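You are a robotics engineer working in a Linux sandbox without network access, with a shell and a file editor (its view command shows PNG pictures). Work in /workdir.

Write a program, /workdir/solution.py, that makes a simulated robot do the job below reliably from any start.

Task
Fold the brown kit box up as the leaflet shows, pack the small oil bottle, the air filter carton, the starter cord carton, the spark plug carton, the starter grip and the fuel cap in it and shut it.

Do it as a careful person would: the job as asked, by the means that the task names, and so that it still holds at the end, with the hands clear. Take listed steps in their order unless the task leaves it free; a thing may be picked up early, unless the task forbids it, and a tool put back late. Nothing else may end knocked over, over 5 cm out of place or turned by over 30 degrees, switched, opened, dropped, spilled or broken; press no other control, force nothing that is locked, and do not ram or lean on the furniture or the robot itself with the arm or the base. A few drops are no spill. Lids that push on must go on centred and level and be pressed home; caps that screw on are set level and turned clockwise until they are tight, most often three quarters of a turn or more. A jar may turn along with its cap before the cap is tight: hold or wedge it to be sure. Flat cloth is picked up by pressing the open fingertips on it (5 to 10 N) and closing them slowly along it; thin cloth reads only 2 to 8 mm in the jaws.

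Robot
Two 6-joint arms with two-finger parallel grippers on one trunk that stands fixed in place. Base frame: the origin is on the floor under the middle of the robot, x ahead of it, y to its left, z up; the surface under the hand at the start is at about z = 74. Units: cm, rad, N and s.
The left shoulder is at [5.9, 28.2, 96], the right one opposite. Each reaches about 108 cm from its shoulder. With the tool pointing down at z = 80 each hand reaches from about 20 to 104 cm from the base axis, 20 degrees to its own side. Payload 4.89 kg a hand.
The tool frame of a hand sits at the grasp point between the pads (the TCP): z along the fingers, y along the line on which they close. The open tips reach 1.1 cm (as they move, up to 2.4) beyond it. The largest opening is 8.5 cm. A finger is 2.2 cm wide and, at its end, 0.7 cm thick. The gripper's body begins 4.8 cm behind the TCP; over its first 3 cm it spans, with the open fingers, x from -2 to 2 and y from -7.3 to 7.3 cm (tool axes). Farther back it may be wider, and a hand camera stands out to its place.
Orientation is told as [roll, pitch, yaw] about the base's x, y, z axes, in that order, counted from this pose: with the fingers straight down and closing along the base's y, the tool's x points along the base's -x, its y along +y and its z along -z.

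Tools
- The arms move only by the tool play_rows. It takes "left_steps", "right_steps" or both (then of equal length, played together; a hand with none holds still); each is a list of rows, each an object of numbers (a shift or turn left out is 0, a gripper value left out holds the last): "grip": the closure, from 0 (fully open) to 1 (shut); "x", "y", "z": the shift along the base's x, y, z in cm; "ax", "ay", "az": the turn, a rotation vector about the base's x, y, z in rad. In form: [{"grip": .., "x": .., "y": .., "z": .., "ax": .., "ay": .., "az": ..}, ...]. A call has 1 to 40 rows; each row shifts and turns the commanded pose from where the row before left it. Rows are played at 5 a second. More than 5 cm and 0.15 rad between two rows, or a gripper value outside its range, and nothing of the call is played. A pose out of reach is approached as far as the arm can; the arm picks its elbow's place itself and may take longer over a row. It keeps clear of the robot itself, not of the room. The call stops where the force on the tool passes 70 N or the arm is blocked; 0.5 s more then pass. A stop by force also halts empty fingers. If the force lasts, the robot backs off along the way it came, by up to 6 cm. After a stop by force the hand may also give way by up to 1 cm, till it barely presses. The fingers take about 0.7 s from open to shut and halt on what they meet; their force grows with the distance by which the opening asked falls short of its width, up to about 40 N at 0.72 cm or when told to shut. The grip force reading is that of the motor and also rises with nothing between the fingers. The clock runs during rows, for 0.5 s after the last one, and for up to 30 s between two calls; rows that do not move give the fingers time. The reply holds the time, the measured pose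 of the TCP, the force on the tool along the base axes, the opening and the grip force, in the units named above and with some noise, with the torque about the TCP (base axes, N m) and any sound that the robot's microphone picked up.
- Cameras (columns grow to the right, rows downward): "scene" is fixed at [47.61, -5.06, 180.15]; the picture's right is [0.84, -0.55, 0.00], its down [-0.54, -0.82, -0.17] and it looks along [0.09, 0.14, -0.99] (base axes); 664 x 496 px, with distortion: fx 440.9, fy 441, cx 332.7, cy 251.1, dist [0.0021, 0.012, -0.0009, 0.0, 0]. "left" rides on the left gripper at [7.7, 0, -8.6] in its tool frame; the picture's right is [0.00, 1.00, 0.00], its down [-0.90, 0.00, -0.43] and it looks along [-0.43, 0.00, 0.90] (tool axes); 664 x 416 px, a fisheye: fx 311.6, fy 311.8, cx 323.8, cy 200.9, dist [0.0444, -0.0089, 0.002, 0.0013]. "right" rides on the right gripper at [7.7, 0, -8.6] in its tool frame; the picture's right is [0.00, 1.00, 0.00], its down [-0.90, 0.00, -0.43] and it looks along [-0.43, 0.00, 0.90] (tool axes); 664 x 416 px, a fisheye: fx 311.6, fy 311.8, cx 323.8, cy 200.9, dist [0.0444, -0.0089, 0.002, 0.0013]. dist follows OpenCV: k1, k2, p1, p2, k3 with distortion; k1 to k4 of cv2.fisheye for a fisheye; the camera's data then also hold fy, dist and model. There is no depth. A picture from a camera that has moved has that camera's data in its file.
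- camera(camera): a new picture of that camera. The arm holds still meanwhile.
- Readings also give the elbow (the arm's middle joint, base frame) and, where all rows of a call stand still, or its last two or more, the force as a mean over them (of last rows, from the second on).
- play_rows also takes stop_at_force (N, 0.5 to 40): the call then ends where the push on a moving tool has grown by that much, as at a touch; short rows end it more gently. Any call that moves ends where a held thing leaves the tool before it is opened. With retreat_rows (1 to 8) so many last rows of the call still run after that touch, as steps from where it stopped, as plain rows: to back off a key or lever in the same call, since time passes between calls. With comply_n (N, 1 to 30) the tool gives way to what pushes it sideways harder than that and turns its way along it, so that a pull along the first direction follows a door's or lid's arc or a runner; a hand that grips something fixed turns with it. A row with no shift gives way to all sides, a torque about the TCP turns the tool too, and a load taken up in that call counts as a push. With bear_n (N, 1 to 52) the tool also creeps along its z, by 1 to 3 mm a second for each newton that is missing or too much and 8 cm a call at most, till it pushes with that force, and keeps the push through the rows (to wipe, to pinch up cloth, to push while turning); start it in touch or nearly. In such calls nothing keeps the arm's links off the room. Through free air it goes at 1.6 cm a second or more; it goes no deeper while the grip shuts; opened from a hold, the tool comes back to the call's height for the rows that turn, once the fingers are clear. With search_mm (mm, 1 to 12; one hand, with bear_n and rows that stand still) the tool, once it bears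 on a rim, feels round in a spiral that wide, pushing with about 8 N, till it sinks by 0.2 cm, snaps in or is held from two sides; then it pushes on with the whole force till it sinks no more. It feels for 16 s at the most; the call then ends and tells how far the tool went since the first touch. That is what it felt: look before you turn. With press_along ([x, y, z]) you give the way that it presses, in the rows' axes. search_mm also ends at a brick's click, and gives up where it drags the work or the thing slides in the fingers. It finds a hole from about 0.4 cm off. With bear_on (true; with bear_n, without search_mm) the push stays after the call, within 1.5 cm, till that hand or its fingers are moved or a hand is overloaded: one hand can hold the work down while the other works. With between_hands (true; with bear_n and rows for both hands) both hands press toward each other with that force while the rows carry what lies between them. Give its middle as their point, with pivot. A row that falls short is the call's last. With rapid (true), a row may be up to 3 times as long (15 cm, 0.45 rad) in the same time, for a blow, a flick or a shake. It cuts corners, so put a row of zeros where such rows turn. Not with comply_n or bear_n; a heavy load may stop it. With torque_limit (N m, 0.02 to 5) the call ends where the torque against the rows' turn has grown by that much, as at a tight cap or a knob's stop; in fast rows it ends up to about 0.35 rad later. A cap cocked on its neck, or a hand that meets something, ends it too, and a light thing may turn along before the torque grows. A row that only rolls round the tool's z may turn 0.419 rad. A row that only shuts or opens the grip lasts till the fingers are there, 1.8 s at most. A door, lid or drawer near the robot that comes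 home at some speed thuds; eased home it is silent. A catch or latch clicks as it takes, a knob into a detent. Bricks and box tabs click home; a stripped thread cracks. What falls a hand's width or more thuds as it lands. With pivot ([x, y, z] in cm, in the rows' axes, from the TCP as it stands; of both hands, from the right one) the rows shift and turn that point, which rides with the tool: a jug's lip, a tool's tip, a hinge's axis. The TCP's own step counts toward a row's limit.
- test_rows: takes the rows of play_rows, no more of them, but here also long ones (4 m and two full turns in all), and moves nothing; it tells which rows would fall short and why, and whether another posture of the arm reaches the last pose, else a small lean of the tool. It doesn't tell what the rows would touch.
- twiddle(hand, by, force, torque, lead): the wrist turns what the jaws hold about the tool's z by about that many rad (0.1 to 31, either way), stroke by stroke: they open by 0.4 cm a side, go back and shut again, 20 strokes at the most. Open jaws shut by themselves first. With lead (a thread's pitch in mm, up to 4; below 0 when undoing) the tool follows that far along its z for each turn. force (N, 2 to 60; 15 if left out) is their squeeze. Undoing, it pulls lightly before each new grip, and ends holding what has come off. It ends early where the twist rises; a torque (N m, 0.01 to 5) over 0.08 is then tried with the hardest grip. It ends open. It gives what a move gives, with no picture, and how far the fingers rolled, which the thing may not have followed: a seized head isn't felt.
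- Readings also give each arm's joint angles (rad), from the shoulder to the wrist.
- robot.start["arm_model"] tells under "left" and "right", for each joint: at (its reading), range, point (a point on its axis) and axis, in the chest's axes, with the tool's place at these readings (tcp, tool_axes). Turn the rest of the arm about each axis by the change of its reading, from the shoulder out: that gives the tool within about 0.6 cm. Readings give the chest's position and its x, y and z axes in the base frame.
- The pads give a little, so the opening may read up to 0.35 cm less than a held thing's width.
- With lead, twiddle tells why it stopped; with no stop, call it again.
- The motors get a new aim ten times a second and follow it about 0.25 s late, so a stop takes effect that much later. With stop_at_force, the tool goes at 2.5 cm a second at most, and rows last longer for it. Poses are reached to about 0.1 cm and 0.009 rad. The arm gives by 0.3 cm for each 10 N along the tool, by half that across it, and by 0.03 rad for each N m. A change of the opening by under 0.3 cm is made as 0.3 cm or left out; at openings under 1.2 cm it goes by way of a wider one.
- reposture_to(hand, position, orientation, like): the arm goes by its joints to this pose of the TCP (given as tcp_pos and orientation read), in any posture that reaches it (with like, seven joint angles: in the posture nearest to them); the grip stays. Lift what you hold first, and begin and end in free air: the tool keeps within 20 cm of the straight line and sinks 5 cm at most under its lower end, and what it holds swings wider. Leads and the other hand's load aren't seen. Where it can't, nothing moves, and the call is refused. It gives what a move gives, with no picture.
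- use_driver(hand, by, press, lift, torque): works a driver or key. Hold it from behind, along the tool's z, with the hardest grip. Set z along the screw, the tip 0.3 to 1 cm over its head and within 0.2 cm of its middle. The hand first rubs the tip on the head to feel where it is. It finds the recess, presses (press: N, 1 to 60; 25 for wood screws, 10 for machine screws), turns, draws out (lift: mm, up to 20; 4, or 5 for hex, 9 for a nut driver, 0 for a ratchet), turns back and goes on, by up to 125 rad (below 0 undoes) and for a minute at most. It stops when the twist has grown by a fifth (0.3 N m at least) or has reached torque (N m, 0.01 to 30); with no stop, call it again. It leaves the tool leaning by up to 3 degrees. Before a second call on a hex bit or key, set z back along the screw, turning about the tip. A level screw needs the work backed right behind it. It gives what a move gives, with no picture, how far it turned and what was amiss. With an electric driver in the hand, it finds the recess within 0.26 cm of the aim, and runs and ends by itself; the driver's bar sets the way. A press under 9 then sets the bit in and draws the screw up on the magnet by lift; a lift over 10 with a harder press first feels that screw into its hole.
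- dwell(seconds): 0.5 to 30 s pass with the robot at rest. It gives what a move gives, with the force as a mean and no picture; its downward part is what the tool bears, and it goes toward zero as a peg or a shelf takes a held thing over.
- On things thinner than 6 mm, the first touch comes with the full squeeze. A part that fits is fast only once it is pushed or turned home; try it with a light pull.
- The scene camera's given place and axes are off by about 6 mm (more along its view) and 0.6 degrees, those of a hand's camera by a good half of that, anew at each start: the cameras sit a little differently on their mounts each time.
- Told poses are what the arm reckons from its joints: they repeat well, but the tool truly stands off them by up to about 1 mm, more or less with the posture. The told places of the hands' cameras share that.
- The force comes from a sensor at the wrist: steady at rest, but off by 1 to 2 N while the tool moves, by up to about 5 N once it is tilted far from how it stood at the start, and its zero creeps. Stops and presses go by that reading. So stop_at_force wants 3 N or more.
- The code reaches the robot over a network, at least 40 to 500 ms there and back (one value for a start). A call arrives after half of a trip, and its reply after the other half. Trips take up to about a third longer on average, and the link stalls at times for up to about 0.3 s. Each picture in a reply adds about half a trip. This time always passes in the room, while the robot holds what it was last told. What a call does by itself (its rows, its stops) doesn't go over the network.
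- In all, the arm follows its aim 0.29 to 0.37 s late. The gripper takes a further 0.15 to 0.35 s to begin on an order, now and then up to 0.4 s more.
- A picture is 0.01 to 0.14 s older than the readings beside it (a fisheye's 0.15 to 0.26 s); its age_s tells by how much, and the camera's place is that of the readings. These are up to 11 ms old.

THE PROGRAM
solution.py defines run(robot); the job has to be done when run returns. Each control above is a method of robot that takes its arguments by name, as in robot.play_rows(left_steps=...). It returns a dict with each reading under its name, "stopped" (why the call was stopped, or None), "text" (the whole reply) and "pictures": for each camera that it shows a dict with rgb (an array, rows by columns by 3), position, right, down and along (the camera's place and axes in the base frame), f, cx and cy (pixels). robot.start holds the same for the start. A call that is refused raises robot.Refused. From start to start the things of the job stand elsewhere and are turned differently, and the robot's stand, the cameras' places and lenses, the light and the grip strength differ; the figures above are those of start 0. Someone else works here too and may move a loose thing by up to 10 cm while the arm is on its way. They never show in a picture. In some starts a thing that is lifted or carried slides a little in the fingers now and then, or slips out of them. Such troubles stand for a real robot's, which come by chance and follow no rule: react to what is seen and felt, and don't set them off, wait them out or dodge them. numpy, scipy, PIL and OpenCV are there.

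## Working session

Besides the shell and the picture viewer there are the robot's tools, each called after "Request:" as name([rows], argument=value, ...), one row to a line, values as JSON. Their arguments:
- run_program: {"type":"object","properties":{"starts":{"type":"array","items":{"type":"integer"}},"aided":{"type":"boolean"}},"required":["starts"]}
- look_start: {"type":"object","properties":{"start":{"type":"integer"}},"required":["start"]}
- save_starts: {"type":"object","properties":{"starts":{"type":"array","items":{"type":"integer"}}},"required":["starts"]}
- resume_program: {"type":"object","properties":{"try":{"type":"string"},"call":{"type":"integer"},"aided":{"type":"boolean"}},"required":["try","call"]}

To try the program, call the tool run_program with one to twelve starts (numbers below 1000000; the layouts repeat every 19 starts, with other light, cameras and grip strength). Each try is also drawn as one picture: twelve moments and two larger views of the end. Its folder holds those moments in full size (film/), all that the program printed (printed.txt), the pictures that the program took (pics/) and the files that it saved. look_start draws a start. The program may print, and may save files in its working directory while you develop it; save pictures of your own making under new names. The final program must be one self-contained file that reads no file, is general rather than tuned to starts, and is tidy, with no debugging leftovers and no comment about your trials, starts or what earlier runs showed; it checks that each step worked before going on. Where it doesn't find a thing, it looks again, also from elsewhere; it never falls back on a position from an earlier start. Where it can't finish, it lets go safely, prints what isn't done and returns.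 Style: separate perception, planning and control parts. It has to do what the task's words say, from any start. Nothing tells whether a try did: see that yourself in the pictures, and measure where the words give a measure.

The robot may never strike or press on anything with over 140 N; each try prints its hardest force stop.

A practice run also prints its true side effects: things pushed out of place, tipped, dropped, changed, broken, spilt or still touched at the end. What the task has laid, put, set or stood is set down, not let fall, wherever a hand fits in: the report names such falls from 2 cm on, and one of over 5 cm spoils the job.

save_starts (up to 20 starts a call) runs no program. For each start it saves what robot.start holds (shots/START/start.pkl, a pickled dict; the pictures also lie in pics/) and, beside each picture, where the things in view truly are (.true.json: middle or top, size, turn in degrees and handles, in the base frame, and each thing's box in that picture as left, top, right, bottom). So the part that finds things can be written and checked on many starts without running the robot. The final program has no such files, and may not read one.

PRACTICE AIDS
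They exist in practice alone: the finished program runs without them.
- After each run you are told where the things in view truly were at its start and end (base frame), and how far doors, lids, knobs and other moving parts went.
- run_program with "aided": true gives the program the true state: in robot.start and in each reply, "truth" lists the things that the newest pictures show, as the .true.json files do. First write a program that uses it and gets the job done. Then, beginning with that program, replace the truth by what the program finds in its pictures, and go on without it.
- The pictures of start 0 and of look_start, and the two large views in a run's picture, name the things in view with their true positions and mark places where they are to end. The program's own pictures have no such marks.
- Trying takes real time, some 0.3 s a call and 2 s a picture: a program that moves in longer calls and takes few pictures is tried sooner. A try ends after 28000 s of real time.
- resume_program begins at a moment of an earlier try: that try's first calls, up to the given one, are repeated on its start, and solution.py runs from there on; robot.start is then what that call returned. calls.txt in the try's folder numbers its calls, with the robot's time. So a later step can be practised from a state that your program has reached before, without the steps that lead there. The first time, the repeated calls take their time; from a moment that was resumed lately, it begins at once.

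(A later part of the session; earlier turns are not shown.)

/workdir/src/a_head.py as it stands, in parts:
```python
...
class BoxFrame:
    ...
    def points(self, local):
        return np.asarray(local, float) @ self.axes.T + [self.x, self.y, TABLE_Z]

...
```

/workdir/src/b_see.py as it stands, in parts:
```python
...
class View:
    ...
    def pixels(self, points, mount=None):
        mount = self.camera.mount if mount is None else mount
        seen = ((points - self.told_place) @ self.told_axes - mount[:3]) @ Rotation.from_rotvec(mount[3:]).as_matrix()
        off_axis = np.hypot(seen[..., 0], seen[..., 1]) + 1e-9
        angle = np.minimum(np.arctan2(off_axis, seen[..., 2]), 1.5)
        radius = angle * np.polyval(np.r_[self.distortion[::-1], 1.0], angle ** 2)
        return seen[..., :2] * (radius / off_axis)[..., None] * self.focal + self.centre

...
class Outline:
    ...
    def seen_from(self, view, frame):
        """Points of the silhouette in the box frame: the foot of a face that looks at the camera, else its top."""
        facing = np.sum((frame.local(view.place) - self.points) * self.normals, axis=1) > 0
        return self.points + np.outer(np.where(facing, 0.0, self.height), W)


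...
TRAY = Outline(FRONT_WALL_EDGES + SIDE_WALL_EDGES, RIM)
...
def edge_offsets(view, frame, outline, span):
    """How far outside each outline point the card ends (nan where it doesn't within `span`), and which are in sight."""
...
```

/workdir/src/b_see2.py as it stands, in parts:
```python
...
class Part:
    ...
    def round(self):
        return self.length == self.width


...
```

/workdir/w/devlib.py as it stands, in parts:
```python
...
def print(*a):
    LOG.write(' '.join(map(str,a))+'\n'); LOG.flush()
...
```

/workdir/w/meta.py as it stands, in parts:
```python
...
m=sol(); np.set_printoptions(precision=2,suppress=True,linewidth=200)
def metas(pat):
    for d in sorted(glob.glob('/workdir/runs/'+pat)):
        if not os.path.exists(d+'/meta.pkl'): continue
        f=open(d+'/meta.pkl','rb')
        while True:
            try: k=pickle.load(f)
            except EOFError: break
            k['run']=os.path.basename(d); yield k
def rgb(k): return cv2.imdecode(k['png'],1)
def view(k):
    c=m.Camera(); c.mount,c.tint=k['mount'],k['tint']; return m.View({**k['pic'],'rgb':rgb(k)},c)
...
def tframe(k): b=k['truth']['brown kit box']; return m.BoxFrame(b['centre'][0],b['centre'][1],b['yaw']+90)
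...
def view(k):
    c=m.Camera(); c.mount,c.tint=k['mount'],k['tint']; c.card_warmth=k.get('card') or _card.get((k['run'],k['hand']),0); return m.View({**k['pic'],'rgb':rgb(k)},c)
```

```bash
cd /workdir && awk '/== pack/{f=1} /== shut_lid/{f=0} f' runs/052_start60/log.txt | grep '^>>' | cut -c1-120 | tail -18; grep '== parts' runs/052_start60/log.txt runs/052_start48/log.txt;  awk '/== pack/{f=1} /== shut_lid/{f=0} f' runs/052_start48/log.txt | grep '^>>' | cut -c1-120 | tail -30; cat > w/g60.py <<'E'
from meta import *
k=[k for k in metas('052_start60') if k['n']==195][0]; v=view(k); im=rgb(k).copy(); f=tframe(k)
for fr,col in((f,(0,255,0)),):
    off,ins=m.edge_offsets(v,fr,m.TRAY,1.6); P=m.TRAY.seen_from(v,fr); print(off.round(1))
    im=cv2.resize(im,None,fx=2,fy=2)
    for p,q in zip(v.pixels(fr.points(P)),v.pixels(fr.points(P+np.nan_to_num(off)[:,None]*m.TRAY.normals))):
        cv2.circle(im,tuple((2*p).astype(int)),1,col,-1); cv2.circle(im,tuple((2*q).astype(int)),1,(255,0,0),-1)
cv2.imwrite('r.png',im[100:700,350:1000,::-1])
E
cd w; python g60.py
```

```text
>> find starter grip 0.2,-0.0,0/0.89 (array([ 4.9 , -2.95,  1.2 ]), -90, 0)
>> find starter grip 0.1,-0.3,0/0.78 (array([ 4.9 , -2.95,  1.2 ]), -90, 0)
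>> find starter grip 0.1,-0.3,0/0.78 (array([ 4.9 , -2.95,  1.2 ]), -90, 0)
>> inhand starter grip [ 0.27 -0.04  2.04] planned -0.0 tilt 0
>> sharpen True err(-0.2,0.1,0.3) [1.0]
>> find starter grip 0.0,-0.5,0/0.79 (array([ 7.26, -3.48,  1.2 ]), 89, 0)
>> find fuel cap 0.1,-0.0,0/0.96 (array([ 5.89, 43.3 ,  1.  ]), -42, 0)
>> inhand fuel cap [0.13 0.08 1.71] planned 0.0 tilt 1
>> sharpen True err(-0.4,-0.1,0.1) [0.97]
>> find fuel cap -0.1,1.0,0/0.89 (array([-1.77, -2.22,  2.3 ]), -76, 34)
>> sharpen True err(-0.1,0.1,0.3) [0.96]
>> find oil bottle -0.1,-0.0,0/0.87 (array([-4.58,  2.91,  1.3 ]), 0, 0)
>> find air filter carton -0.1,-0.2,0/0.89 (array([6.33, 2.54, 1.3 ]), 0, 0)
>> find starter cord carton 0.2,-0.4,0/0.93 (array([-5.8 , -2.93,  1.3 ]), 90, 0)
>> find spark plug carton 0.0,-0.1,2/0.81 (array([ 1.27, -2.12,  1.4 ]), 90, 0)
>> find starter grip -0.1,-0.6,0/0.80 (array([ 7.22, -3.44,  1.2 ]), 89, 0)
>> find starter grip 0.0,-0.4,0/0.79 (array([ 7.22, -3.44,  1.2 ]), 89, 0)
>> find fuel cap -0.2,-0.4,0/0.91 (array([-2.02, -2.32,  2.3 ]), -76, 34)
runs/052_start60/log.txt:== parts oil[-4.7, 3.0, 1.3] filt[6.2, 2.6, 1.3] cord[-6.0, -2.8, 1.3] plug[1.2, -2.1, 1.4] star[7.1, -3.4, 1.2] fuel[-2.1, -2.3, 2.3]
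runs/052_start48/log.txt:== parts oil[-4.8, 3.4, 1.3] filt[6.3, 2.7, 1.3] cord[-5.7, -2.6, 1.3] plug[1.9, -1.9, 1.4] star[6.2, -3.1, 1.2] fuel[-1.9, -2.1, 1.3]
>> find air filter carton -0.1,-0.2,0/0.96 (array([  0.77, -33.53,   1.  ]), 1, 0)
>> inhand air filter carton [-0.1  -0.01  1.74] planned 0.0 tilt 0
>> sharpen True err(0.2,0.3,0.4) [0.83]
>> find air filter carton -0.0,-0.2,0/0.93 (array([6.21, 2.33, 1.3 ]), 0, 0)
>> find starter cord carton 0.0,-0.2,0/0.94 (array([ -3.06, -41.51,   1.  ]), -8, 0)
>> inhand starter cord carton [0.07 0.09 1.91] planned -0.0 tilt 0
>> sharpen True err(0.2,0.3,0.3) [0.85]
>> find starter cord carton -0.3,-0.3,-1/0.95 (array([-5.9 , -2.99,  1.3 ]), -89, 0)
>> find spark plug carton -0.1,-0.2,0/0.93 (array([-20.54, -32.52,   1.1 ]), -47, 0)
>> find spark plug carton -0.2,-0.2,0/0.92 (array([-19.44, -32.93,   1.1 ]), -43, 0)
>> find spark plug carton -0.0,-0.2,0/0.92 (array([-19.64, -32.83,   1.1 ]), -37, 0)
>> inhand spark plug carton [0.1  0.09 1.81] planned -0.0 tilt 0
>> sharpen True err(0.2,0.3,0.3) [0.83]
>> find spark plug carton -0.3,-0.3,0/0.85 (array([ 1.71, -2.32,  1.4 ]), 90, 0)
>> find starter grip -0.3,-0.1,0/0.85 (array([-16.42,  35.46,   0.9 ]), -5, 0)
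>> inhand starter grip [-0.35 -0.02  2.05] planned -0.0 tilt 0
>> sharpen True err(0.2,0.1,0.1) [0.97]
>> find starter grip 0.0,-0.2,0/0.91 (array([ 6.09, -3.26,  1.2 ]), 90, 0)
>> find fuel cap -0.1,-0.2,0/0.94 (array([-13.03,  49.27,   1.  ]), 24, 0)
>> inhand fuel cap [-0.27 -0.02  1.7 ] planned 0.0 tilt 0
>> sharpen True err(0.2,0.2,0.1) [0.94]
>> find fuel cap -0.3,-0.1,0/0.97 (array([-2.09, -2.27,  1.3 ]), -7, 0)
>> sharpen True err(0.2,0.3,0.2) [0.95]
>> find oil bottle -0.3,-0.3,0/0.89 (array([-4.9 ,  3.03,  1.3 ]), 0, 0)
>> find air filter carton -0.5,-0.4,4/0.89 (array([6.2 , 2.39, 1.3 ]), 0, 0)
>> find air filter carton -0.2,-0.1,0/0.93 (array([6.2 , 2.39, 1.3 ]), 0, 0)
>> find starter cord carton -0.2,-0.6,0/0.94 (array([-5.92, -2.97,  1.3 ]), -89, 0)
>> find spark plug carton -0.3,-0.4,1/0.82 (array([ 1.68, -2.29,  1.4 ]), 90, 0)
>> find starter grip -0.4,-0.6,0/0.77 (array([ 6.08, -3.41,  1.2 ]), 90, 0)
>> find fuel cap -0.1,-0.1,0/0.94 (array([-2.12, -2.38,  1.3 ]), -7, 0)
[ 0.   0.   0.  -0.  -0.   0.   0.   0.   0.1  0.   0.1  0.1  1.2  nan  nan  nan  nan  nan  nan  nan  nan  nan  nan  nan  nan  nan  nan  nan  nan  nan  0.   0.   0.  -0.1  0.  -0.   0.   0.  -0.
 -0.1 -0.  -0.1 -0.1  nan  nan  nan  nan  nan  nan  nan  nan  nan  nan  nan  nan  nan  nan  nan  nan  nan]
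```

View /workdir/w/r.png

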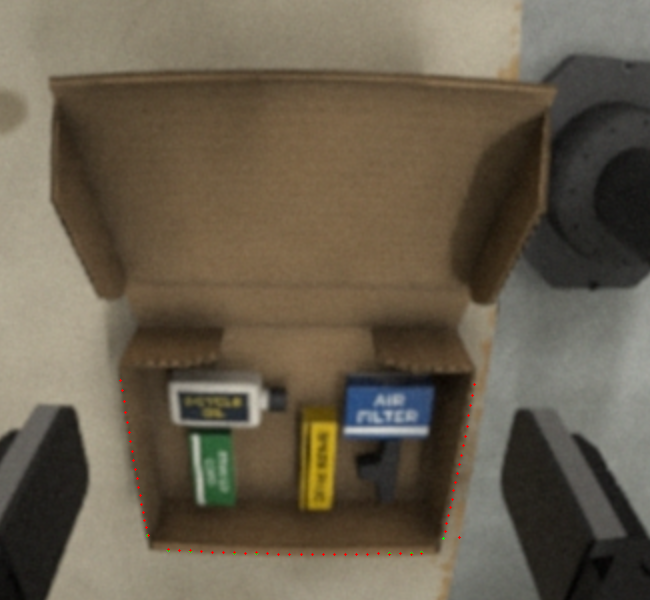

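```bash
cd /workdir; wc -l src/*.py; cat w/mk.sh; cat src/a_head.py src/b_see.py
```

```text
  135 src/a_head.py
  261 src/b_see.py
  205 src/b_see2.py
  443 src/c_plan.py
  102 src/d_control.py
  107 src/dev.py
  524 src/e_job.py
 1777 total
# sh w/mk.sh "RESUME" "UNTIL"
cd /workdir; cat src/a_head.py src/b_*.py src/c_plan.py src/d_control.py src/e_*.py src/dev.py > solution.py; echo "RESUME=${1:-None}; UNTIL='${2}'" >> solution.py
"""Fold the brown kit box, pack the six parts in it and shut it.

Lengths are in cm, forces in N, angles in degrees unless a name says otherwise.
The box frame has u across the box (toward the robot), v from the front wall
toward the lid and w up from the table.
"""
import re
from contextlib import suppress
from dataclasses import dataclass, replace
from typing import Optional

import cv2
import numpy as np
from scipy import ndimage
from scipy.optimize import least_squares
from scipy.spatial.transform import Rotation

# ----------------------------------------------------------------------------
# Geometry
# ----------------------------------------------------------------------------

HANDS = ('left', 'right')
U, V, W = np.eye(3)
TABLE_Z = 74.0
TOOL_DOWN = np.diag([-1.0, 1.0, -1.0])
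MAX_GAP = 8.5
FINGER_WIDTH, FINGER_THICK = 2.2, 0.7

CARD = 0.3
HALF_WIDTH, HALF_DEPTH, WALL = 10.65, 8.15, 5.1
EAR_V, EAR = 7.85, 5.7
WALL_TOP, INNER_WALL = 0.7, 4.95
LID_V, LID_HALF, LID = HALF_DEPTH + WALL, 10.2, 15.3
FLAP_V, FLAP, WING = LID_V + LID, 4.2, 4.2


class Trouble(Exception):
    """A step did not work out."""


class Slip(Trouble):
    """What was carried has left the fingers."""


def sind(angle):
    return np.sin(np.radians(angle))


def cosd(angle):
    return np.cos(np.radians(angle))


def heading(angle):
    return np.array([cosd(angle), sind(angle), 0.0])


def turn(axis, angle):
    return Rotation.from_rotvec(np.asarray(axis, float) * np.radians(angle)).as_matrix()


def wrap(angle, period=360.0):
    return (angle + period / 2) % period - period / 2


def pose(position, rotation):
    matrix = np.eye(4)
    matrix[:3, :3], matrix[:3, 3] = rotation, position
    return matrix


def shifted(matrix, shift):
    return pose(matrix[:3, 3] + shift, matrix[:3, :3])


def difference(first, second):
    """The shift and the rotation vector (rad) from one pose to another."""
    return np.r_[second[:3, 3] - first[:3, 3], Rotation.from_matrix(second[:3, :3] @ first[:3, :3].T).as_rotvec()]


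def between(first, second, part):
    step = difference(first, second) * part
    return pose(first[:3, 3] + step[:3], Rotation.from_rotvec(step[3:]).as_matrix() @ first[:3, :3])


def tip_reach(gap):
    """How far the fingertips stand beyond the TCP at this opening."""
    return np.sqrt(5.75 ** 2 - (gap / 2 - 0.55) ** 2) - 3.3


@dataclass(frozen=True)
class BoxFrame:
    """Where the box lies. `heading` is the direction from its front wall to its lid."""
    x: float
    y: float
    heading: float

    @property
    def side(self):
        """+1 with the lid on the robot's right, -1 (a mirrored frame) with it on its left."""
        return 1.0 if sind(self.heading) < 0 else -1.0

    @property
    def axes(self):
        v = heading(self.heading)
        return np.column_stack([self.side * np.cross(v, W), v, W])

    @property
    def front_hand(self):
        return 'left' if self.side > 0 else 'right'

    @property
    def lid_hand(self):
        return 'right' if self.side > 0 else 'left'

    def points(self, local):
        return np.asarray(local, float) @ self.axes.T + [self.x, self.y, TABLE_Z]

    def local(self, points):
        return (np.asarray(points, float) - [self.x, self.y, TABLE_Z]) @ self.axes

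    def tool_pose(self, local):
        return pose(self.points(local[:3, 3]), self.axes @ local[:3, :3] * [1, self.side, 1])

    def local_pose(self, matrix):
        return pose(self.local(matrix[:3, 3]), self.axes.T @ matrix[:3, :3] * [1, self.side, 1])


@dataclass(frozen=True)
class Way:
    """A waypoint: the tool's pose, the speed to it (cm/s), a new opening, and a rest there (s)."""
    pose: np.ndarray
    speed: float = 22.0
    gap: Optional[float] = None
    rest: float = 0.0


# ----------------------------------------------------------------------------
# Perception: views, the table and the box
# ----------------------------------------------------------------------------

class Camera:
    """What has been learnt about a hand's camera."""

    def __init__(self):
        self.mount = np.zeros(6)    # shift (cm) and turn (rad) from its told place, in its own axes
        self.tint = np.zeros(3)     # the bare table's log colour in its pictures, with a mean of zero
        self.card_warmth = 0.0      # the warmth from which on a pixel shows card and not table


class View:
    """A picture from a hand's camera, taken with open jaws."""
    CLEAR_OF_JAWS = np.array([[1.2, -0.8], [1.2, 0.31], [0.59, 0.29], [0.43, 0.09], [0.30, 0.09], [0.26, 0.29], [0.33, 0.50]])

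    def __init__(self, picture, camera):
        self.camera = camera
        self.told_place = np.array(picture['position'], float)
        self.told_axes = np.array([picture['right'], picture['down'], picture['along']], float).T
        self.focal, self.centre = np.array([picture['f'], picture['fy']]), np.array([picture['cx'], picture['cy']])
        self.distortion = np.array(picture['dist'][:4], float)
        self.rgb = np.asarray(picture['rgb'], np.float32)
        soft = cv2.GaussianBlur(self.rgb, (0, 0), 0.8) + 8
        self.warmth = np.log(soft[..., 0] / soft[..., 2])
        self.usable = self._usable()

    def _usable(self):
        outline = np.vstack([self.CLEAR_OF_JAWS, self.CLEAR_OF_JAWS[::-1] * [-1, 1]]) * self.focal + self.centre
        mask = cv2.fillPoly(np.zeros(self.warmth.shape, np.float32), [outline.astype(np.int32)], 1.0)
        rows, columns = np.indices(mask.shape)
        mask[np.hypot(columns - self.centre[0], rows - self.centre[1]) > 1.05 * self.focal[0]] = 0
        return mask

    @property
    def place(self):
        return self.told_place + self.told_axes @ self.camera.mount[:3]

    def pixels(self, points, mount=None):
        mount = self.camera.mount if mount is None else mount
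        seen = ((points - self.told_place) @ self.told_axes - mount[:3]) @ Rotation.from_rotvec(mount[3:]).as_matrix()
        off_axis = np.hypot(seen[..., 0], seen[..., 1]) + 1e-9
        angle = np.minimum(np.arctan2(off_axis, seen[..., 2]), 1.5)
        radius = angle * np.polyval(np.r_[self.distortion[::-1], 1.0], angle ** 2)
        return seen[..., :2] * (radius / off_axis)[..., None] * self.focal + self.centre

    def sample(self, image, points):
        """The image's values at a 2-D array of points, and which of them are in sight."""
        where = self.pixels(points).astype(np.float32)
        values = cv2.remap(image, where, None, cv2.INTER_LINEAR, borderMode=cv2.BORDER_REPLICATE)
        return values, cv2.remap(self.usable, where, None, cv2.INTER_LINEAR) > 0.99


def level_grid(low, high, step, height):
    """Points on a level plane; x grows along the columns and y along the rows."""
    x, y = np.meshgrid(np.arange(low[0], high[0], step), np.arange(low[1], high[1], step))
    return np.dstack([x, y, np.full(x.shape, TABLE_Z + height)])


def find_table_edge(views):
    """The x at which the table begins: there the grey floor gives way to its warmer top."""
    grid = level_grid((20, -50), (75, 50), 0.25, 0.0)
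    rises = []
    for view in views:
        warmth, seen = view.sample(view.warmth, grid)
        warmth = cv2.blur(warmth, (5, 9))
        rise = np.roll(warmth, -6, 1) - np.roll(warmth, 6, 1)
        rises.append(np.where(ndimage.minimum_filter(seen, 17, mode='constant'), rise, np.nan)[::8])
    rises = np.vstack(rises)
    known = np.isfinite(rises).sum(0) >= 20
    profile = np.nanpercentile(rises[:, known], 40, axis=0)
    if profile.max() < 0.04:
        return None
    columns = grid[0, known, 0]
    near = (abs(columns - columns[profile.argmax()]) < 2.5) & (profile > profile.max() / 2)
    return float(np.average(columns[near], weights=profile[near]))


def learn_colours(camera, views, table_edge, frame):
    """Takes the card's colour from the flat blank, and the table's from the strips before and behind it."""
    grid = level_grid((table_edge + 3, -50), (table_edge + 35, 50), 1.0, 0.0)
    across, along, _ = np.moveaxis(frame.local(grid), -1, 0)
    samples = [view.sample(view.rgb, grid) for view in views if view.camera is camera]
    table, card = (np.log(np.vstack([rgb[seen & region] for rgb, seen in samples]) + 6)
                   for region in (abs(along - 7) > 28, (abs(across) < 9) & (abs(along - 7) < 22)))
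    camera.tint = np.median(table - table.mean(1, keepdims=True), axis=0)
    camera.card_warmth = 0.45 * (camera.tint[0] - camera.tint[2]) + 0.55 * np.median(card[:, 0] - card[:, 2])


class Outline:
    """Outer edges of the box, given for u > 0 from the front to the lid, with the card on their inner side."""

    def __init__(self, edges, height, sides=(1, -1), spacing=0.8):
        points, normals = [], []
        for start, end in np.array(edges, float):
            length = np.linalg.norm(end - start)
            count = max(1, int(length / spacing))
            points += [start + (end - start) * (k + 0.5) / count for k in range(count)]
            normals += [np.array([end[1] - start[1], start[0] - end[0]]) / length] * count
        self.height = height
        self.points, self.normals = (np.vstack([np.c_[np.array(half) * [side, 1], np.zeros(len(half))] for side in sides])
                                     for half in (points, normals))

    def seen_from(self, view, frame):
        """Points of the silhouette in the box frame: the foot of a face that looks at the camera, else its top."""
        facing = np.sum((frame.local(view.place) - self.points) * self.normals, axis=1) > 0
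        return self.points + np.outer(np.where(facing, 0.0, self.height), W)


FRONT_EDGES = [((0, -18.8), (3.7, -18.8)), ((7.9, -18.8), (9.6, -18.8)), ((10.08, -18.3), (10.3, -14.8))]
SIDE_EDGES = [((11.6, -13.7), (14.1, -13.7)), ((15.55, -11.2), (15.55, -8.4)), ((15.75, -7.4), (15.75, 7.4)),
              ((15.55, 8.4), (15.55, 11.2)), ((14.1, 13.7), (12.3, 13.7))]
WING_EDGES = [((14.45, 19.1), (14.45, 25.8)), ((14.0, 26.4), (10.9, 27.6))]
FLAP_EDGES = [((9.5, 29.35), (8.65, 32.3)), ((8.1, 32.8), (0, 32.8))]
FRONT_WALL_EDGES = [((0, -8.3), (9.8, -8.3))]
SIDE_WALL_EDGES = [((10.8, -7.2), (10.8, 7.2))]
RIM = WALL + CARD / 2

BLANK = Outline(FRONT_EDGES + SIDE_EDGES + WING_EDGES + FLAP_EDGES, CARD)
FLAT_FRONT = Outline(FRONT_EDGES, CARD)
FLAT_LID = Outline(WING_EDGES + FLAP_EDGES, CARD)
FRONT_WALL = Outline(FRONT_WALL_EDGES, RIM)
BACK_WALL = Outline([((9.8, 8.4), (0, 8.4))], RIM)
TRAY = Outline(FRONT_WALL_EDGES + SIDE_WALL_EDGES, RIM)


def warmth_contrast(views, grid):
    """How much warmer than its surroundings each point of a grid looks, over all views."""
    total, weight = np.zeros(grid.shape[:2], np.float32), np.full(grid.shape[:2], 0.5, np.float32)
    for view in views:
        warmth, seen = view.sample(view.warmth, grid)
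        seen = seen.astype(np.float32)
        around = cv2.GaussianBlur(warmth * seen, (0, 0), 5) / (cv2.GaussianBlur(seen, (0, 0), 5) + 1e-6)
        total += np.clip(warmth - around, -0.08, 0.08) * seen
        weight += seen
    return total / weight


def search_box(views, outlines, low, high, headings):
    """The rough place between two corners at which the outlines best part card from table."""
    step, reach = 0.5, 36.0
    contrasts = [warmth_contrast(views, level_grid(np.subtract(low, reach), np.add(high, reach), step, outline.height)) for outline in outlines]
    best = (-np.inf, None)
    for angle in headings:
        scores = 0.0
        for outline, contrast in zip(outlines, contrasts):
            kernel = np.zeros((int(2 * reach / step) + 1,) * 2, np.float32)
            for offset in (-1.2, -0.6, 0.6, 1.2):
                cells = BoxFrame(reach, reach, angle).points(outline.points + offset * outline.normals) / step
                np.add.at(kernel, tuple(np.round(cells[:, 1::-1]).astype(int).T), -np.sign(offset))
            scores = scores + cv2.matchTemplate(contrast, kernel, cv2.TM_CCORR)
        _, score, _, (column, row) = cv2.minMaxLoc(scores)
        if score > best[0]:
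            best = (score, BoxFrame(low[0] + column * step, low[1] + row * step, angle))
    return best[1]


def edge_offsets(view, frame, outline, span):
    """How far outside each outline point the card ends (nan where it doesn't within `span`), and which are in sight."""
    points, step = outline.seen_from(view, frame), 0.04
    across = np.arange(-span - 0.6, span + 0.601, step)
    along = np.cross(W, outline.normals)
    profile, in_sight = 0.0, True
    for shift in (-0.3, -0.1, 0.1, 0.3):
        line = (points + shift * along)[:, None] + across[:, None] * outline.normals[:, None]
        warmth, seen = view.sample(view.warmth, frame.points(line))
        profile, in_sight = profile + warmth / 4, in_sight & seen.all(1)
    margin, rows = int(0.6 / step), np.arange(len(points))
    fall = -ndimage.gaussian_filter1d(profile, 0.15 / step, axis=1, order=1)
    peak = fall[:, margin:-margin].argmax(1) + margin
    level = ndimage.uniform_filter1d(profile, 7, axis=1)
    drop = level[rows, peak - 11] - level[rows, peak + 11]
    found = in_sight & (drop > 0.09) & (peak > margin) & (peak < len(across) - margin - 1)
    return np.where(found, across[peak], np.nan), in_sight


@dataclass
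class Sighting:
    """Views in which the box lay at one place."""
    views: list
    outlines: tuple
    frame: BoxFrame


def fit_box(sightings, calibrate=False):
    """Sharpens the sightings' frames on the card's edges; `calibrate` also corrects the cameras' mounts."""
    cameras = list(dict.fromkeys(view.camera for sighting in sightings for view in sighting.views)) if calibrate else []
    spread = np.tile([0.35, 0.35, 0.35, 0.007, 0.007, 0.007], len(cameras))
    for span in (1.6, 0.8, 0.45, 0.35):
        edges = [(index, view, _edge_lines(view, sighting.frame, outline, span))
                 for index, sighting in enumerate(sightings) for view in sighting.views for outline in sighting.outlines]
        start = np.array([(sighting.frame.x, sighting.frame.y, sighting.frame.heading) for sighting in sightings]).ravel()

        def misfit(values):
            frames = [BoxFrame(*row) for row in values[:start.size].reshape(-1, 3)]
            trial = dict(zip(cameras, values[start.size:].reshape(-1, 6)))
            errors = [np.sum((view.pixels(frames[index].points(points), trial.get(view.camera)) - found) * normals, axis=1)
                      for index, view, (points, found, normals) in edges]
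            return np.concatenate(errors + [0.05 * (values[:start.size] - start), values[start.size:] / spread])

        values = least_squares(misfit, np.concatenate([start] + [camera.mount for camera in cameras]), x_scale=np.r_[np.ones(start.size), spread],
                               loss='soft_l1' if span > 1 else 'cauchy', f_scale=max(1.0, 2 * span), max_nfev=25).x
        for sighting, row in zip(sightings, values[:start.size].reshape(-1, 3)):
            sighting.frame = BoxFrame(*row)
        for camera, row in zip(cameras, values[start.size:].reshape(-1, 6)):
            camera.mount = row


def _edge_lines(view, frame, outline, span):
    """Outline points whose edge was found, with the edge's place and normal in the picture."""
    offsets = edge_offsets(view, frame, outline, span)[0]
    found = np.isfinite(offsets)
    points, normals = outline.seen_from(view, frame)[found], outline.normals[found]
    edge = points + offsets[found, None] * normals
    where = view.pixels(frame.points(edge))
    along = view.pixels(frame.points(edge + 0.1 * np.cross(W, normals))) - where
    return points, where, along[:, ::-1] * [1, -1] / np.linalg.norm(along, axis=1, keepdims=True)


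def support(views, frame, outline, tolerance=0.3):
    """The share of the outline's points in sight at which the card does end."""
    results = [edge_offsets(view, frame, outline, tolerance + 0.1) for view in views]
    found = sum(np.isfinite(offsets).sum() for offsets, _ in results)
    return found / max(sum(in_sight.sum() for _, in_sight in results), 0.4 * len(outline.points))


def card_share(view, frame, points):
    """The share of a 2-D array of points in the box frame, as far as they are in sight, at which the view shows card."""
    warmth, seen = view.sample(view.warmth, frame.points(points))
    return np.sum(seen & (warmth > view.camera.card_warmth)) / max(seen.sum(), 0.2 * seen.size)


def lies_open(view, frame, low, high, su=1):
    """Whether a panel still covers the patch of table between two corners that it covers when it is flat."""
    return card_share(view, frame, level_grid(low, high, 0.2, CARD - TABLE_Z) * [su, 1, 1]) > 0.7


def side_is_open(view, frame, su):
    return lies_open(view, frame, (13.5, 0.0), (15.3, 7.0), su)


def wing_is_open(view, frame, su):
    return lies_open(view, frame, (12.3, 20.0), (14.1, 25.5), su)


def flap_is_open(view, frame):
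    return lies_open(view, frame, (-7.0, 31.7), (7.0, 32.5))


def lid_is_shut(front_view, lid_view, frame):
    """Whether, seen from either end, the box ends at the far wall's rim, with no lid standing over it."""
    return min(support([front_view], frame, BACK_WALL, 0.6), support([lid_view], frame, FRONT_WALL, 0.6)) > 0.45


def ear_is_open(view, frame, su, sv):
    """Whether card shows where an ear stands that is in line with its side wall or bent outward."""
    length, height = np.meshgrid(np.arange(1.0, 4.6, 0.25), np.arange(1.0, 4.3, 0.4))
    faces = [np.dstack([su * (HALF_WIDTH + 0.1 + length * sind(angle)), sv * (EAR_V + length * cosd(angle)), height]) for angle in range(-10, 60, 5)]
    return max(card_share(view, frame, face) for face in faces) > 0.85
```

```bash
cd /workdir; cat src/b_see2.py; cat src/dev.py
```

```text
# ----------------------------------------------------------------------------
# Perception: the parts
# ----------------------------------------------------------------------------

def block(left, right, near, far):
    return np.array([(left, near), (right, near), (right, far), (left, far)], float)


def disc(radius):
    angles = np.arange(0, 360, 20)
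    return radius * np.c_[cosd(angles), sind(angles)]


@dataclass(frozen=True, eq=False)
class Part:
    """A part as it lies on the table.

    `patches` are the convex pieces that show its colour, each with its lowest
    and highest level; of several `colours`, any may match. The jaws take it
    across its width, `grasp` from its middle. A match counts from `fair` on.
    """
    name: str
    length: float
    width: float
    height: float
    colours: tuple
    patches: tuple
    grasp: float = 0.0
    fair: float = 0.7

    @property
    def round(self):
        return self.length == self.width


def carton(name, length, width, height, colour):
    return Part(name, length, width, height, (colour,), ((block(-length / 2, length / 2, -width / 2, width / 2), 0.0, height),))


BOTTLE = Part('oil bottle', 8.0, 3.6, 2.1, ('white',), ((block(-3.35, 1.45, -1.35, 1.35), 2.1, 2.1),), -0.7, 0.78)
FILTER = carton('air filter carton', 5.8, 4.2, 2.0, 'blue')
CORD = carton('starter cord carton', 6.6, 3.0, 2.0, 'green')
PLUG = carton('spark plug carton', 8.0, 2.2, 2.2, 'yellow')
GRIP = Part('starter grip', 6.2, 3.0, 1.8, ('dark', 'black'), (
    (np.array([(-3.1, 1.48), (3.1, 1.48), (3.1, 0.35), (0.95, 0.0), (-0.95, 0.0), (-3.1, 0.35)]), 0.1, 1.7),
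    (np.array([(-0.95, 0.0), (0.95, 0.0), (0.68, -1.48), (-0.68, -1.48)]), 0.1, 1.7)), 0.0, 0.75)
CAP = Part('fuel cap', 4.1, 4.1, 2.1, ('red',), ((disc(2.03), 0.0, 1.6),))
PARTS = (BOTTLE, FILTER, CORD, PLUG, GRIP, CAP)


@dataclass(frozen=True)
class Found:
    """Where a part was seen, and how well its shape matched (0 to 1)."""
    x: float
    y: float
    heading: float
    match: float

    @property
    def xy(self):
        return np.array([self.x, self.y])


DARKNESS = {'dark': 0.55, 'black': 0.75}    # how far below the surroundings' log brightness; a shadow may be dark, too


def colour_mask(levels, seen, colour):
    """Which pixels have a colour; `levels` are log colours in which the table is grey."""
    red, green, blue = np.moveaxis(levels, -1, 0)
    masks = {'blue': (blue - red > 0.36) & (blue - green > 0.12),
             'green': (green - red > 0.14) & (2 * green - red - blue > 0.16),
             'yellow': (green - blue > 0.4) & (red - green < 0.42 * (green - blue)) & (red > green - 0.1),
             'red': (red - green > 0.55) & (red - blue > 0.45)}
    if colour in masks:
        return masks[colour] & seen
    brightest = levels.max(-1)
    grey = (abs(blue - red - 0.2) < 0.32) & (green - red < 0.25)
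    return (brightest < np.percentile(brightest[seen], 72) - DARKNESS[colour]) & grey & seen


def brush(radius):
    return cv2.getStructuringElement(cv2.MORPH_ELLIPSE, (2 * int(round(radius)) + 1,) * 2)


def filled(mask, largest):
    """The mask's blobs up to a size, each grown to its convex hull."""
    result = np.zeros_like(mask)
    for contour in cv2.findContours(mask, cv2.RETR_EXTERNAL, cv2.CHAIN_APPROX_SIMPLE)[0]:
        hull = cv2.convexHull(contour)
        if cv2.contourArea(hull) < largest:
            cv2.fillConvexPoly(result, hull, 1)
    return result


class ShapeMatcher:
    """Matches a part's silhouette to the blobs of its colour in one view."""

    def __init__(self, view, part, colour, low, high, step, floor):
        self.part, self.colour, self.low, self.step, self.floor = part, colour, low, step, floor
        self.eye = view.place - TABLE_Z * W
        rgb, self.seen = view.sample(view.rgb, level_grid(low, high, step, floor + part.height))
        self.levels = np.log(cv2.GaussianBlur(rgb, (0, 0), 0.1 / step) + 6) - view.camera.tint
        self.mask = self._blobs() if self.seen.any() else self.seen.astype(np.uint8)

    def _blobs(self):
        mask = colour_mask(self.levels, self.seen, self.colour).astype(np.uint8)
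        mask = cv2.morphologyEx(mask, cv2.MORPH_OPEN, brush(0.1 / self.step))
        if self.colour in DARKNESS:
            return cv2.morphologyEx(mask, cv2.MORPH_CLOSE, brush(0.35 / self.step))
        return filled(cv2.morphologyEx(mask, cv2.MORPH_CLOSE, brush(0.6 / self.step)), 90 / self.step ** 2)

    def matches(self):
        areas = [cv2.contourArea(np.float32(corners)) for corners, _, _ in self.part.patches]
        own_middle = np.average([corners.mean(0) for corners, _, _ in self.part.patches], axis=0, weights=areas)
        _, _, stats, middles = cv2.connectedComponentsWithStats(self.mask)
        sizes = stats[:, cv2.CC_STAT_AREA] * self.step ** 2 / sum(areas)
        return [self._settle(self.low + middle * self.step, own_middle) for middle, size in zip(middles[1:], sizes[1:]) if 0.45 < size < 2.6]

    def _settle(self, middle, own_middle):
        """The best match near a blob's middle, with the part lying either way round."""
        def start(angle):
            return np.r_[middle - turn(W, angle)[:2, :2] @ own_middle, angle]

        angle = max(range(0, 1 if self.part.round else 360, 12), key=lambda angle: self._score(start(angle)))
        return max((self._climb(start(angle + half)) for half in (0, 180)), key=lambda found: found.match)

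    def _climb(self, place):
        best = self._score(place)
        moves = np.vstack([np.diag([1, 1, 14.0]), -np.diag([1, 1, 14.0])])
        for size in (0.5, 0.25, 0.12, 0.06):
            while True:
                score, index = max((self._score(place + size * move), index) for index, move in enumerate(moves))
                if score <= best + 1e-4:
                    break
                best, place = score, place + size * moves[index]
        return Found(*place, best)

    def _cells(self, place, points, level):
        """Where points of the part, at a height, show in the grid that lies level with its top."""
        placed = points @ turn(W, place[2])[:2, :2].T + place[:2] - self.eye[:2]
        drop = self.eye[2] - self.floor
        return (self.eye[:2] + placed * (drop - self.part.height) / (drop - level) - self.low) / self.step

    def _score(self, place):
        """Shared over joint area of the part's silhouette and the mask round it."""
        reach = int(6.0 / self.step)
        corner = np.round((place[:2] - self.low) / self.step).astype(int) - reach
        if corner.min() < 0 or (corner + 2 * reach > self.mask.shape[::-1]).any():
            return 0.0
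        shape = np.zeros((8 * reach, 8 * reach), np.uint8)
        for corners, bottom, top in self.part.patches:
            cells = (np.vstack([self._cells(place, corners, level) for level in (bottom, top)]) - corner) * 4 + 1.5
            cv2.fillConvexPoly(shape, cv2.convexHull(np.round(cells * 8).astype(np.int32)), 255, shift=3)
        shape = cv2.resize(shape, (2 * reach, 2 * reach), interpolation=cv2.INTER_AREA) / 255.0
        size = 2 * int(0.9 / self.step) + 1
        window = np.s_[corner[1]:corner[1] + 2 * reach, corner[0]:corner[0] + 2 * reach]
        mask = self.mask[window] * cv2.dilate((shape > 0).astype(np.uint8), np.ones((size, size), np.uint8))
        return float(np.minimum(shape, mask).sum() / np.maximum(shape, mask).sum())


def spots(left, right, near, far):
    x, y = np.meshgrid(np.linspace(left, right, 1 + round((right - left) / 0.3)), np.linspace(near, far, 1 + round((far - near) / 0.3)))
    return np.c_[x.ravel(), y.ravel()]


class BottleMatcher(ShapeMatcher):
    """Matches the bottle's pattern: a label that is dark in blue light within a white rim, and a cap that is dark in red light."""
    RED, BLUE = 0, 2
    PATTERN = (  # spots, their height, their shade and the colour in which it shows
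        (np.vstack([spots(-3.1, 1.2, y, y) for y in (-1.1, 0.0, 1.1)] + [spots(x, x, -1.1, 1.1) for x in (-3.1, 1.2)]), 2.1, -1.0, BLUE),
        (np.vstack([spots(-3.3, 1.4, y, y) for y in (-1.58, 1.58)]), 2.1, 1.0, BLUE),
        (np.vstack([spots(x, x, -1.3, 1.3) for x in (-3.62, 1.72)]), 2.1, 1.0, BLUE),
        (spots(3.05, 3.65, -0.5, 0.5), 1.3, -1.0, RED),
        (np.vstack([spots(3.0, 4.2, y, y) for y in (-1.5, 1.5)] + [spots(4.7, 4.7, -1.2, 1.2)]), 1.3, 0.3, RED))

    def _blobs(self):
        blue = np.where(self.seen, self.levels[..., 2], np.median(self.levels[self.seen, 2])).astype(np.float32)
        around = cv2.morphologyEx(blue, cv2.MORPH_CLOSE, np.ones((int(4.2 / self.step) | 1,) * 2, np.uint8))
        return cv2.morphologyEx((around - cv2.GaussianBlur(blue, (0, 0), 0.3 / self.step) > 0.5).astype(np.uint8), cv2.MORPH_OPEN, brush(0.65 / self.step))

    def _score(self, place):
        """The correlation of the picture with the pattern, each of whose regions counts alike; less where no cap stands out."""
        regions = [(*self._cells(place, points, level).T[::-1], np.full(len(points), colour)) for points, level, _, colour in self.PATTERN]
        levels = [ndimage.map_coordinates(self.levels, region, order=1) for region in regions]
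        weights = np.concatenate([ndimage.map_coordinates(self.seen, region[:2], order=0) / len(region[0]) for region in regions])
        if weights.sum() < 0.94 * len(regions):
            return 0.0
        shades = np.concatenate([np.full(len(points), shade) for points, _, shade, _ in self.PATTERN])
        spread = np.cov(np.exp(np.concatenate(levels)), shades, aweights=weights)
        capped = np.interp(np.median(levels[-1]) - np.median(levels[-2]), [0.1, 0.35], [0.65, 1.0])
        return float(capped * spread[0, 1] / np.sqrt(spread[0, 0] * spread[1, 1] + 1e-9))


def find_part(views, part, low, high, step, floor=0.0, lenient=False):
    """The best supported match of a part between two corners, or None. In the box, among its neighbours, less will do."""
    matcher, fair = BottleMatcher if part is BOTTLE else ShapeMatcher, part.fair - (0.12 if floor or lenient else 0.0)
    low, high = np.subtract(low, 6.5), np.add(high, 6.5)
    matches = [found for view in views for colour in part.colours for found in matcher(view, part, colour, low, high, step, floor).matches()
               if found.match > fair]

    def backing(found):
        return sum((other.match - fair) ** 2 for other in matches if np.linalg.norm(other.xy - found.xy) < 2.0) + 0.01 * found.match

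    return max(matches, key=backing, default=None)


# ---------------------------------------------------------------- development only
np.set_printoptions(precision=2, suppress=True, linewidth=200)
LOG = open('log.txt', 'w')
def log(*a):
    LOG.write(' '.join(map(str, a)) + '\n'); LOG.flush()
import os
log(os.getcwd())
class Spy:
    """Wraps the robot, logs every call and keeps the truth."""
    def __init__(s, robot):
        s.r = robot; s.start = robot.start; s.Refused = robot.Refused; s.n = 0; s.truth = {}; s.frame = None; s.last = {}; s.tag = ''; s.always = (); s.note(robot.start)
    def note(s, r):
        s.fresh = {t['name'].replace('brown kit box ', ''): t for t in r.get('truth', [])}; s.truth.update(s.fresh)
    def true_frame(s):
        b = s.truth['brown kit box']; return BoxFrame(b['centre'][0], b['centre'][1], b['yaw'] + 90)
    def angles(s):
        now = {(''.join(w[0] for w in n.split()) if ' ' in n else n): round(t['now']) for n, t in s.fresh.items() if 'now' in t}
        b = s.fresh.get('brown kit box')
        if b: now['box'] = (b['centre'][0], b['centre'][1], b['centre'][2], b['yaw'], b['tilt'])
        o = ' '.join(f'{k}={v}' for k, v in now.items() if s.last.get(k, 0) != v or k in s.always); s.last.update(now); return o
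    def __getattr__(s, name):
        def call(**kw):
            r = getattr(s.r, name)(**kw); s.n += 1; s.lastr = r
            if name == 'test_rows': return r
            s.note(r); o = f'#{s.n} {s.tag}'; s.tag = ''
            if name == 'camera': o += ' shot ' + kw['camera']
            else:
                o += f" {r['t']:.0f}s"
                for h in HANDS:
                    if h + '_steps' in kw or name == 'dwell':
                        p, F = np.array(r[h + '_tcp_pos']), np.array(r[h + '_contact_force'])
                        if s.frame: p, F = s.frame.local(p), F @ s.frame.axes
                        o += f" {h[0].upper()}({p[0]:.1f},{p[1]:.1f},{p[2]:.1f}) F({F[0]:.0f},{F[1]:.0f},{F[2]:.0f}) g{r[h + '_finger_gap']:.1f}/{r.get(h + '_gripper_force', 0):.0f}"
                extra = [l for l in r['text'].split('\n') if l.strip() and not l.startswith(('t:', 'left_', 'right_', 'chest', 'stopped', 'stops so far')) and 'joints allow' not in l]
                if r['stopped'] or extra: o += ' !! ' + (r['stopped'] or '')[:100] + ' / '.join(extra)[:200]
            log(o, s.angles()); return r
        return call

import pickle, traceback
SPY = None; BENCH = None; META = []
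def DBG(*a): log('>>', *a)
def tname(p): return 'small oil bottle' if p is BOTTLE else p.name
def INHAND(packer, grasp):
    v = packer.bench.view(grasp.hand); t = SPY.truth[tname(grasp.part)]; T = packer.arms.measured(grasp.hand)
    DBG('inhand', grasp.part.name, (np.array(t['centre']) - T[:3, 3]) @ T[:3, :3], 'planned', round(grasp.offset, 1), 'tilt', t['tilt'])
def ferr():
    t = SPY.true_frame(); f = BENCH.frame
    return f'err({t.local([f.x, f.y, 74])[0]:.1f},{t.local([f.x, f.y, 74])[1]:.1f},{wrap(f.heading - t.heading):.1f})'
def _patch():
    B = Bench; view0, sharp0, init0 = B.view, B.sharpen, B.__init__
    def init(s, robot):
        global BENCH
        init0(s, robot); BENCH = s
        if RESUME:
            d = pickle.load(open(f'/workdir/runs/{RESUME[0]}/state_{RESUME[1]}.pkl', 'rb'))
            s.frame = BoxFrame(*d['frame']); s.table_edge = d['edge']; s.parts = {p: Found(*d['parts'][p.name]) for p in PARTS if p.name in d['parts']}
            for h in HANDS: s.cameras[h].mount, s.cameras[h].tint, s.cameras[h].card_warmth = (*d['cams'][h], d['cams'][h][1][0] - d['cams'][h][1][2] + .25)[:3]
            s.lid_raised = RESUME[1] in ('pack', 'shut_lid'); s.arms.aim = d['aim']; s.arms.adrift = d['adrift']; SPY.n = d['n']; SPY.frame = s.frame; SPY.truth = {**d['truth'], **SPY.truth}
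    def view(s, hand):
        v = view0(s, hand)
        META.append(dict(n=SPY.n, hand=hand, step=SPY.step, by=[f.name for f in traceback.extract_stack()[-6:-1]], truth=dict(SPY.truth), tool=s.arms.measured(hand), gap=s.arms.gap(hand),
                         frame=s.frame and (s.frame.x, s.frame.y, s.frame.heading), mount=s.cameras[hand].mount, tint=s.cameras[hand].tint, card=s.cameras[hand].card_warmth, edge=s.table_edge,
                         pic={k: w for k, w in SPY.lastr['pictures'][hand].items() if k != 'rgb'}, png=cv2.imencode('.png', np.asarray(SPY.lastr['pictures'][hand]['rgb']))[1]))
        pickle.dump(META[-1], open('meta.pkl', 'ab')); return v
    def sharpen(s, views, *o):
        r = sharp0(s, views, *o); SPY.frame = s.frame
        DBG('sharpen', r, ferr(), [round(float(support(views, s.frame, k)), 2) for k in o]); return r
    B.__init__, B.view, B.sharpen = init, view, sharpen
    fp0 = find_part
    def fp(views, part, *a):
        f = fp0(views, part, *a); t = SPY.truth.get(tname(part))
        if len(views) <= 2 or f is None:
            DBG('find', part.name, 'NONE' if f is None else '%.1f,%.1f,%d/%.2f' % (f.x - t['centre'][0], f.y - t['centre'][1], 0 if part.round else wrap(f.heading - t['yaw'], 180), f.match),
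                t and (BENCH.frame.local(t['centre']), round(wrap(t['yaw'] - BENCH.frame.heading - 90, 180)), t['tilt']))
        return f
    globals()['find_part'] = fp
    def wrapstep(cls, name):
        f = getattr(cls, name)
        def g(s, *a):
            b = BENCH; SPY.step = name
            if RESUME and name == RESUME[1]: SPY.on = True
            if not SPY.on: return
            if b.frame:
                SPY.frame = b.frame
                pickle.dump(dict(frame=(b.frame.x, b.frame.y, b.frame.heading), edge=b.table_edge, parts={p.name: (k.x, k.y, k.heading, k.match) for p, k in b.parts.items()},
                                 cams={h: (c.mount, c.tint, c.card_warmth) for h, c in b.cameras.items()}, aim=b.arms.aim, adrift=b.arms.adrift, n=SPY.n, truth=SPY.truth), open(f'state_{name}.pkl', 'wb'))
            log('==', name, 'call', SPY.n, 't', round(b.arms.readings['t']), *([ferr()] if b.frame else []), ' '.join(f'{k}={v}' for k, v in SPY.last.items() if v and k != 'box'))
            try: r = f(s, *a)
            except Exception as e:
                log('== FAIL', name, repr(e)[:300], ' '.join(f'{k}={v}' for k, v in SPY.last.items() if v)); raise
            if name == UNTIL:
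                log('== STOP', ' '.join(f'{k}={v}' for k, v in SPY.last.items() if v)); raise Trouble('dev stop')
            return r
        setattr(cls, name, g)
    for cls, names in ((Bench, 'survey'), (Packer, 'clear_working_area gather pack'), (Folder, 'square_blank fold_sides fold_ears fold_front crease_lid raise_lid shut_lid')):
        for name in names.split(): wrapstep(cls, name)
_run = run
def run(robot):
    global SPY
    SPY = Spy(robot); SPY.on = not RESUME; SPY.step = ''; _patch()
    try: _run(SPY)
    except Exception: log('== CRASH', traceback.format_exc()); raise
    log('== END t', round(BENCH.arms.readings['t']), ' '.join(f'{k}={v}' for k, v in SPY.last.items() if v))
    if BENCH.frame and SPY.truth:
        f = SPY.true_frame(); log('== parts', *[f"{p.name.split()[-2][:4]}{f.local(SPY.truth[tname(p)]['centre']).round(1).tolist()}" for p in PARTS])
```

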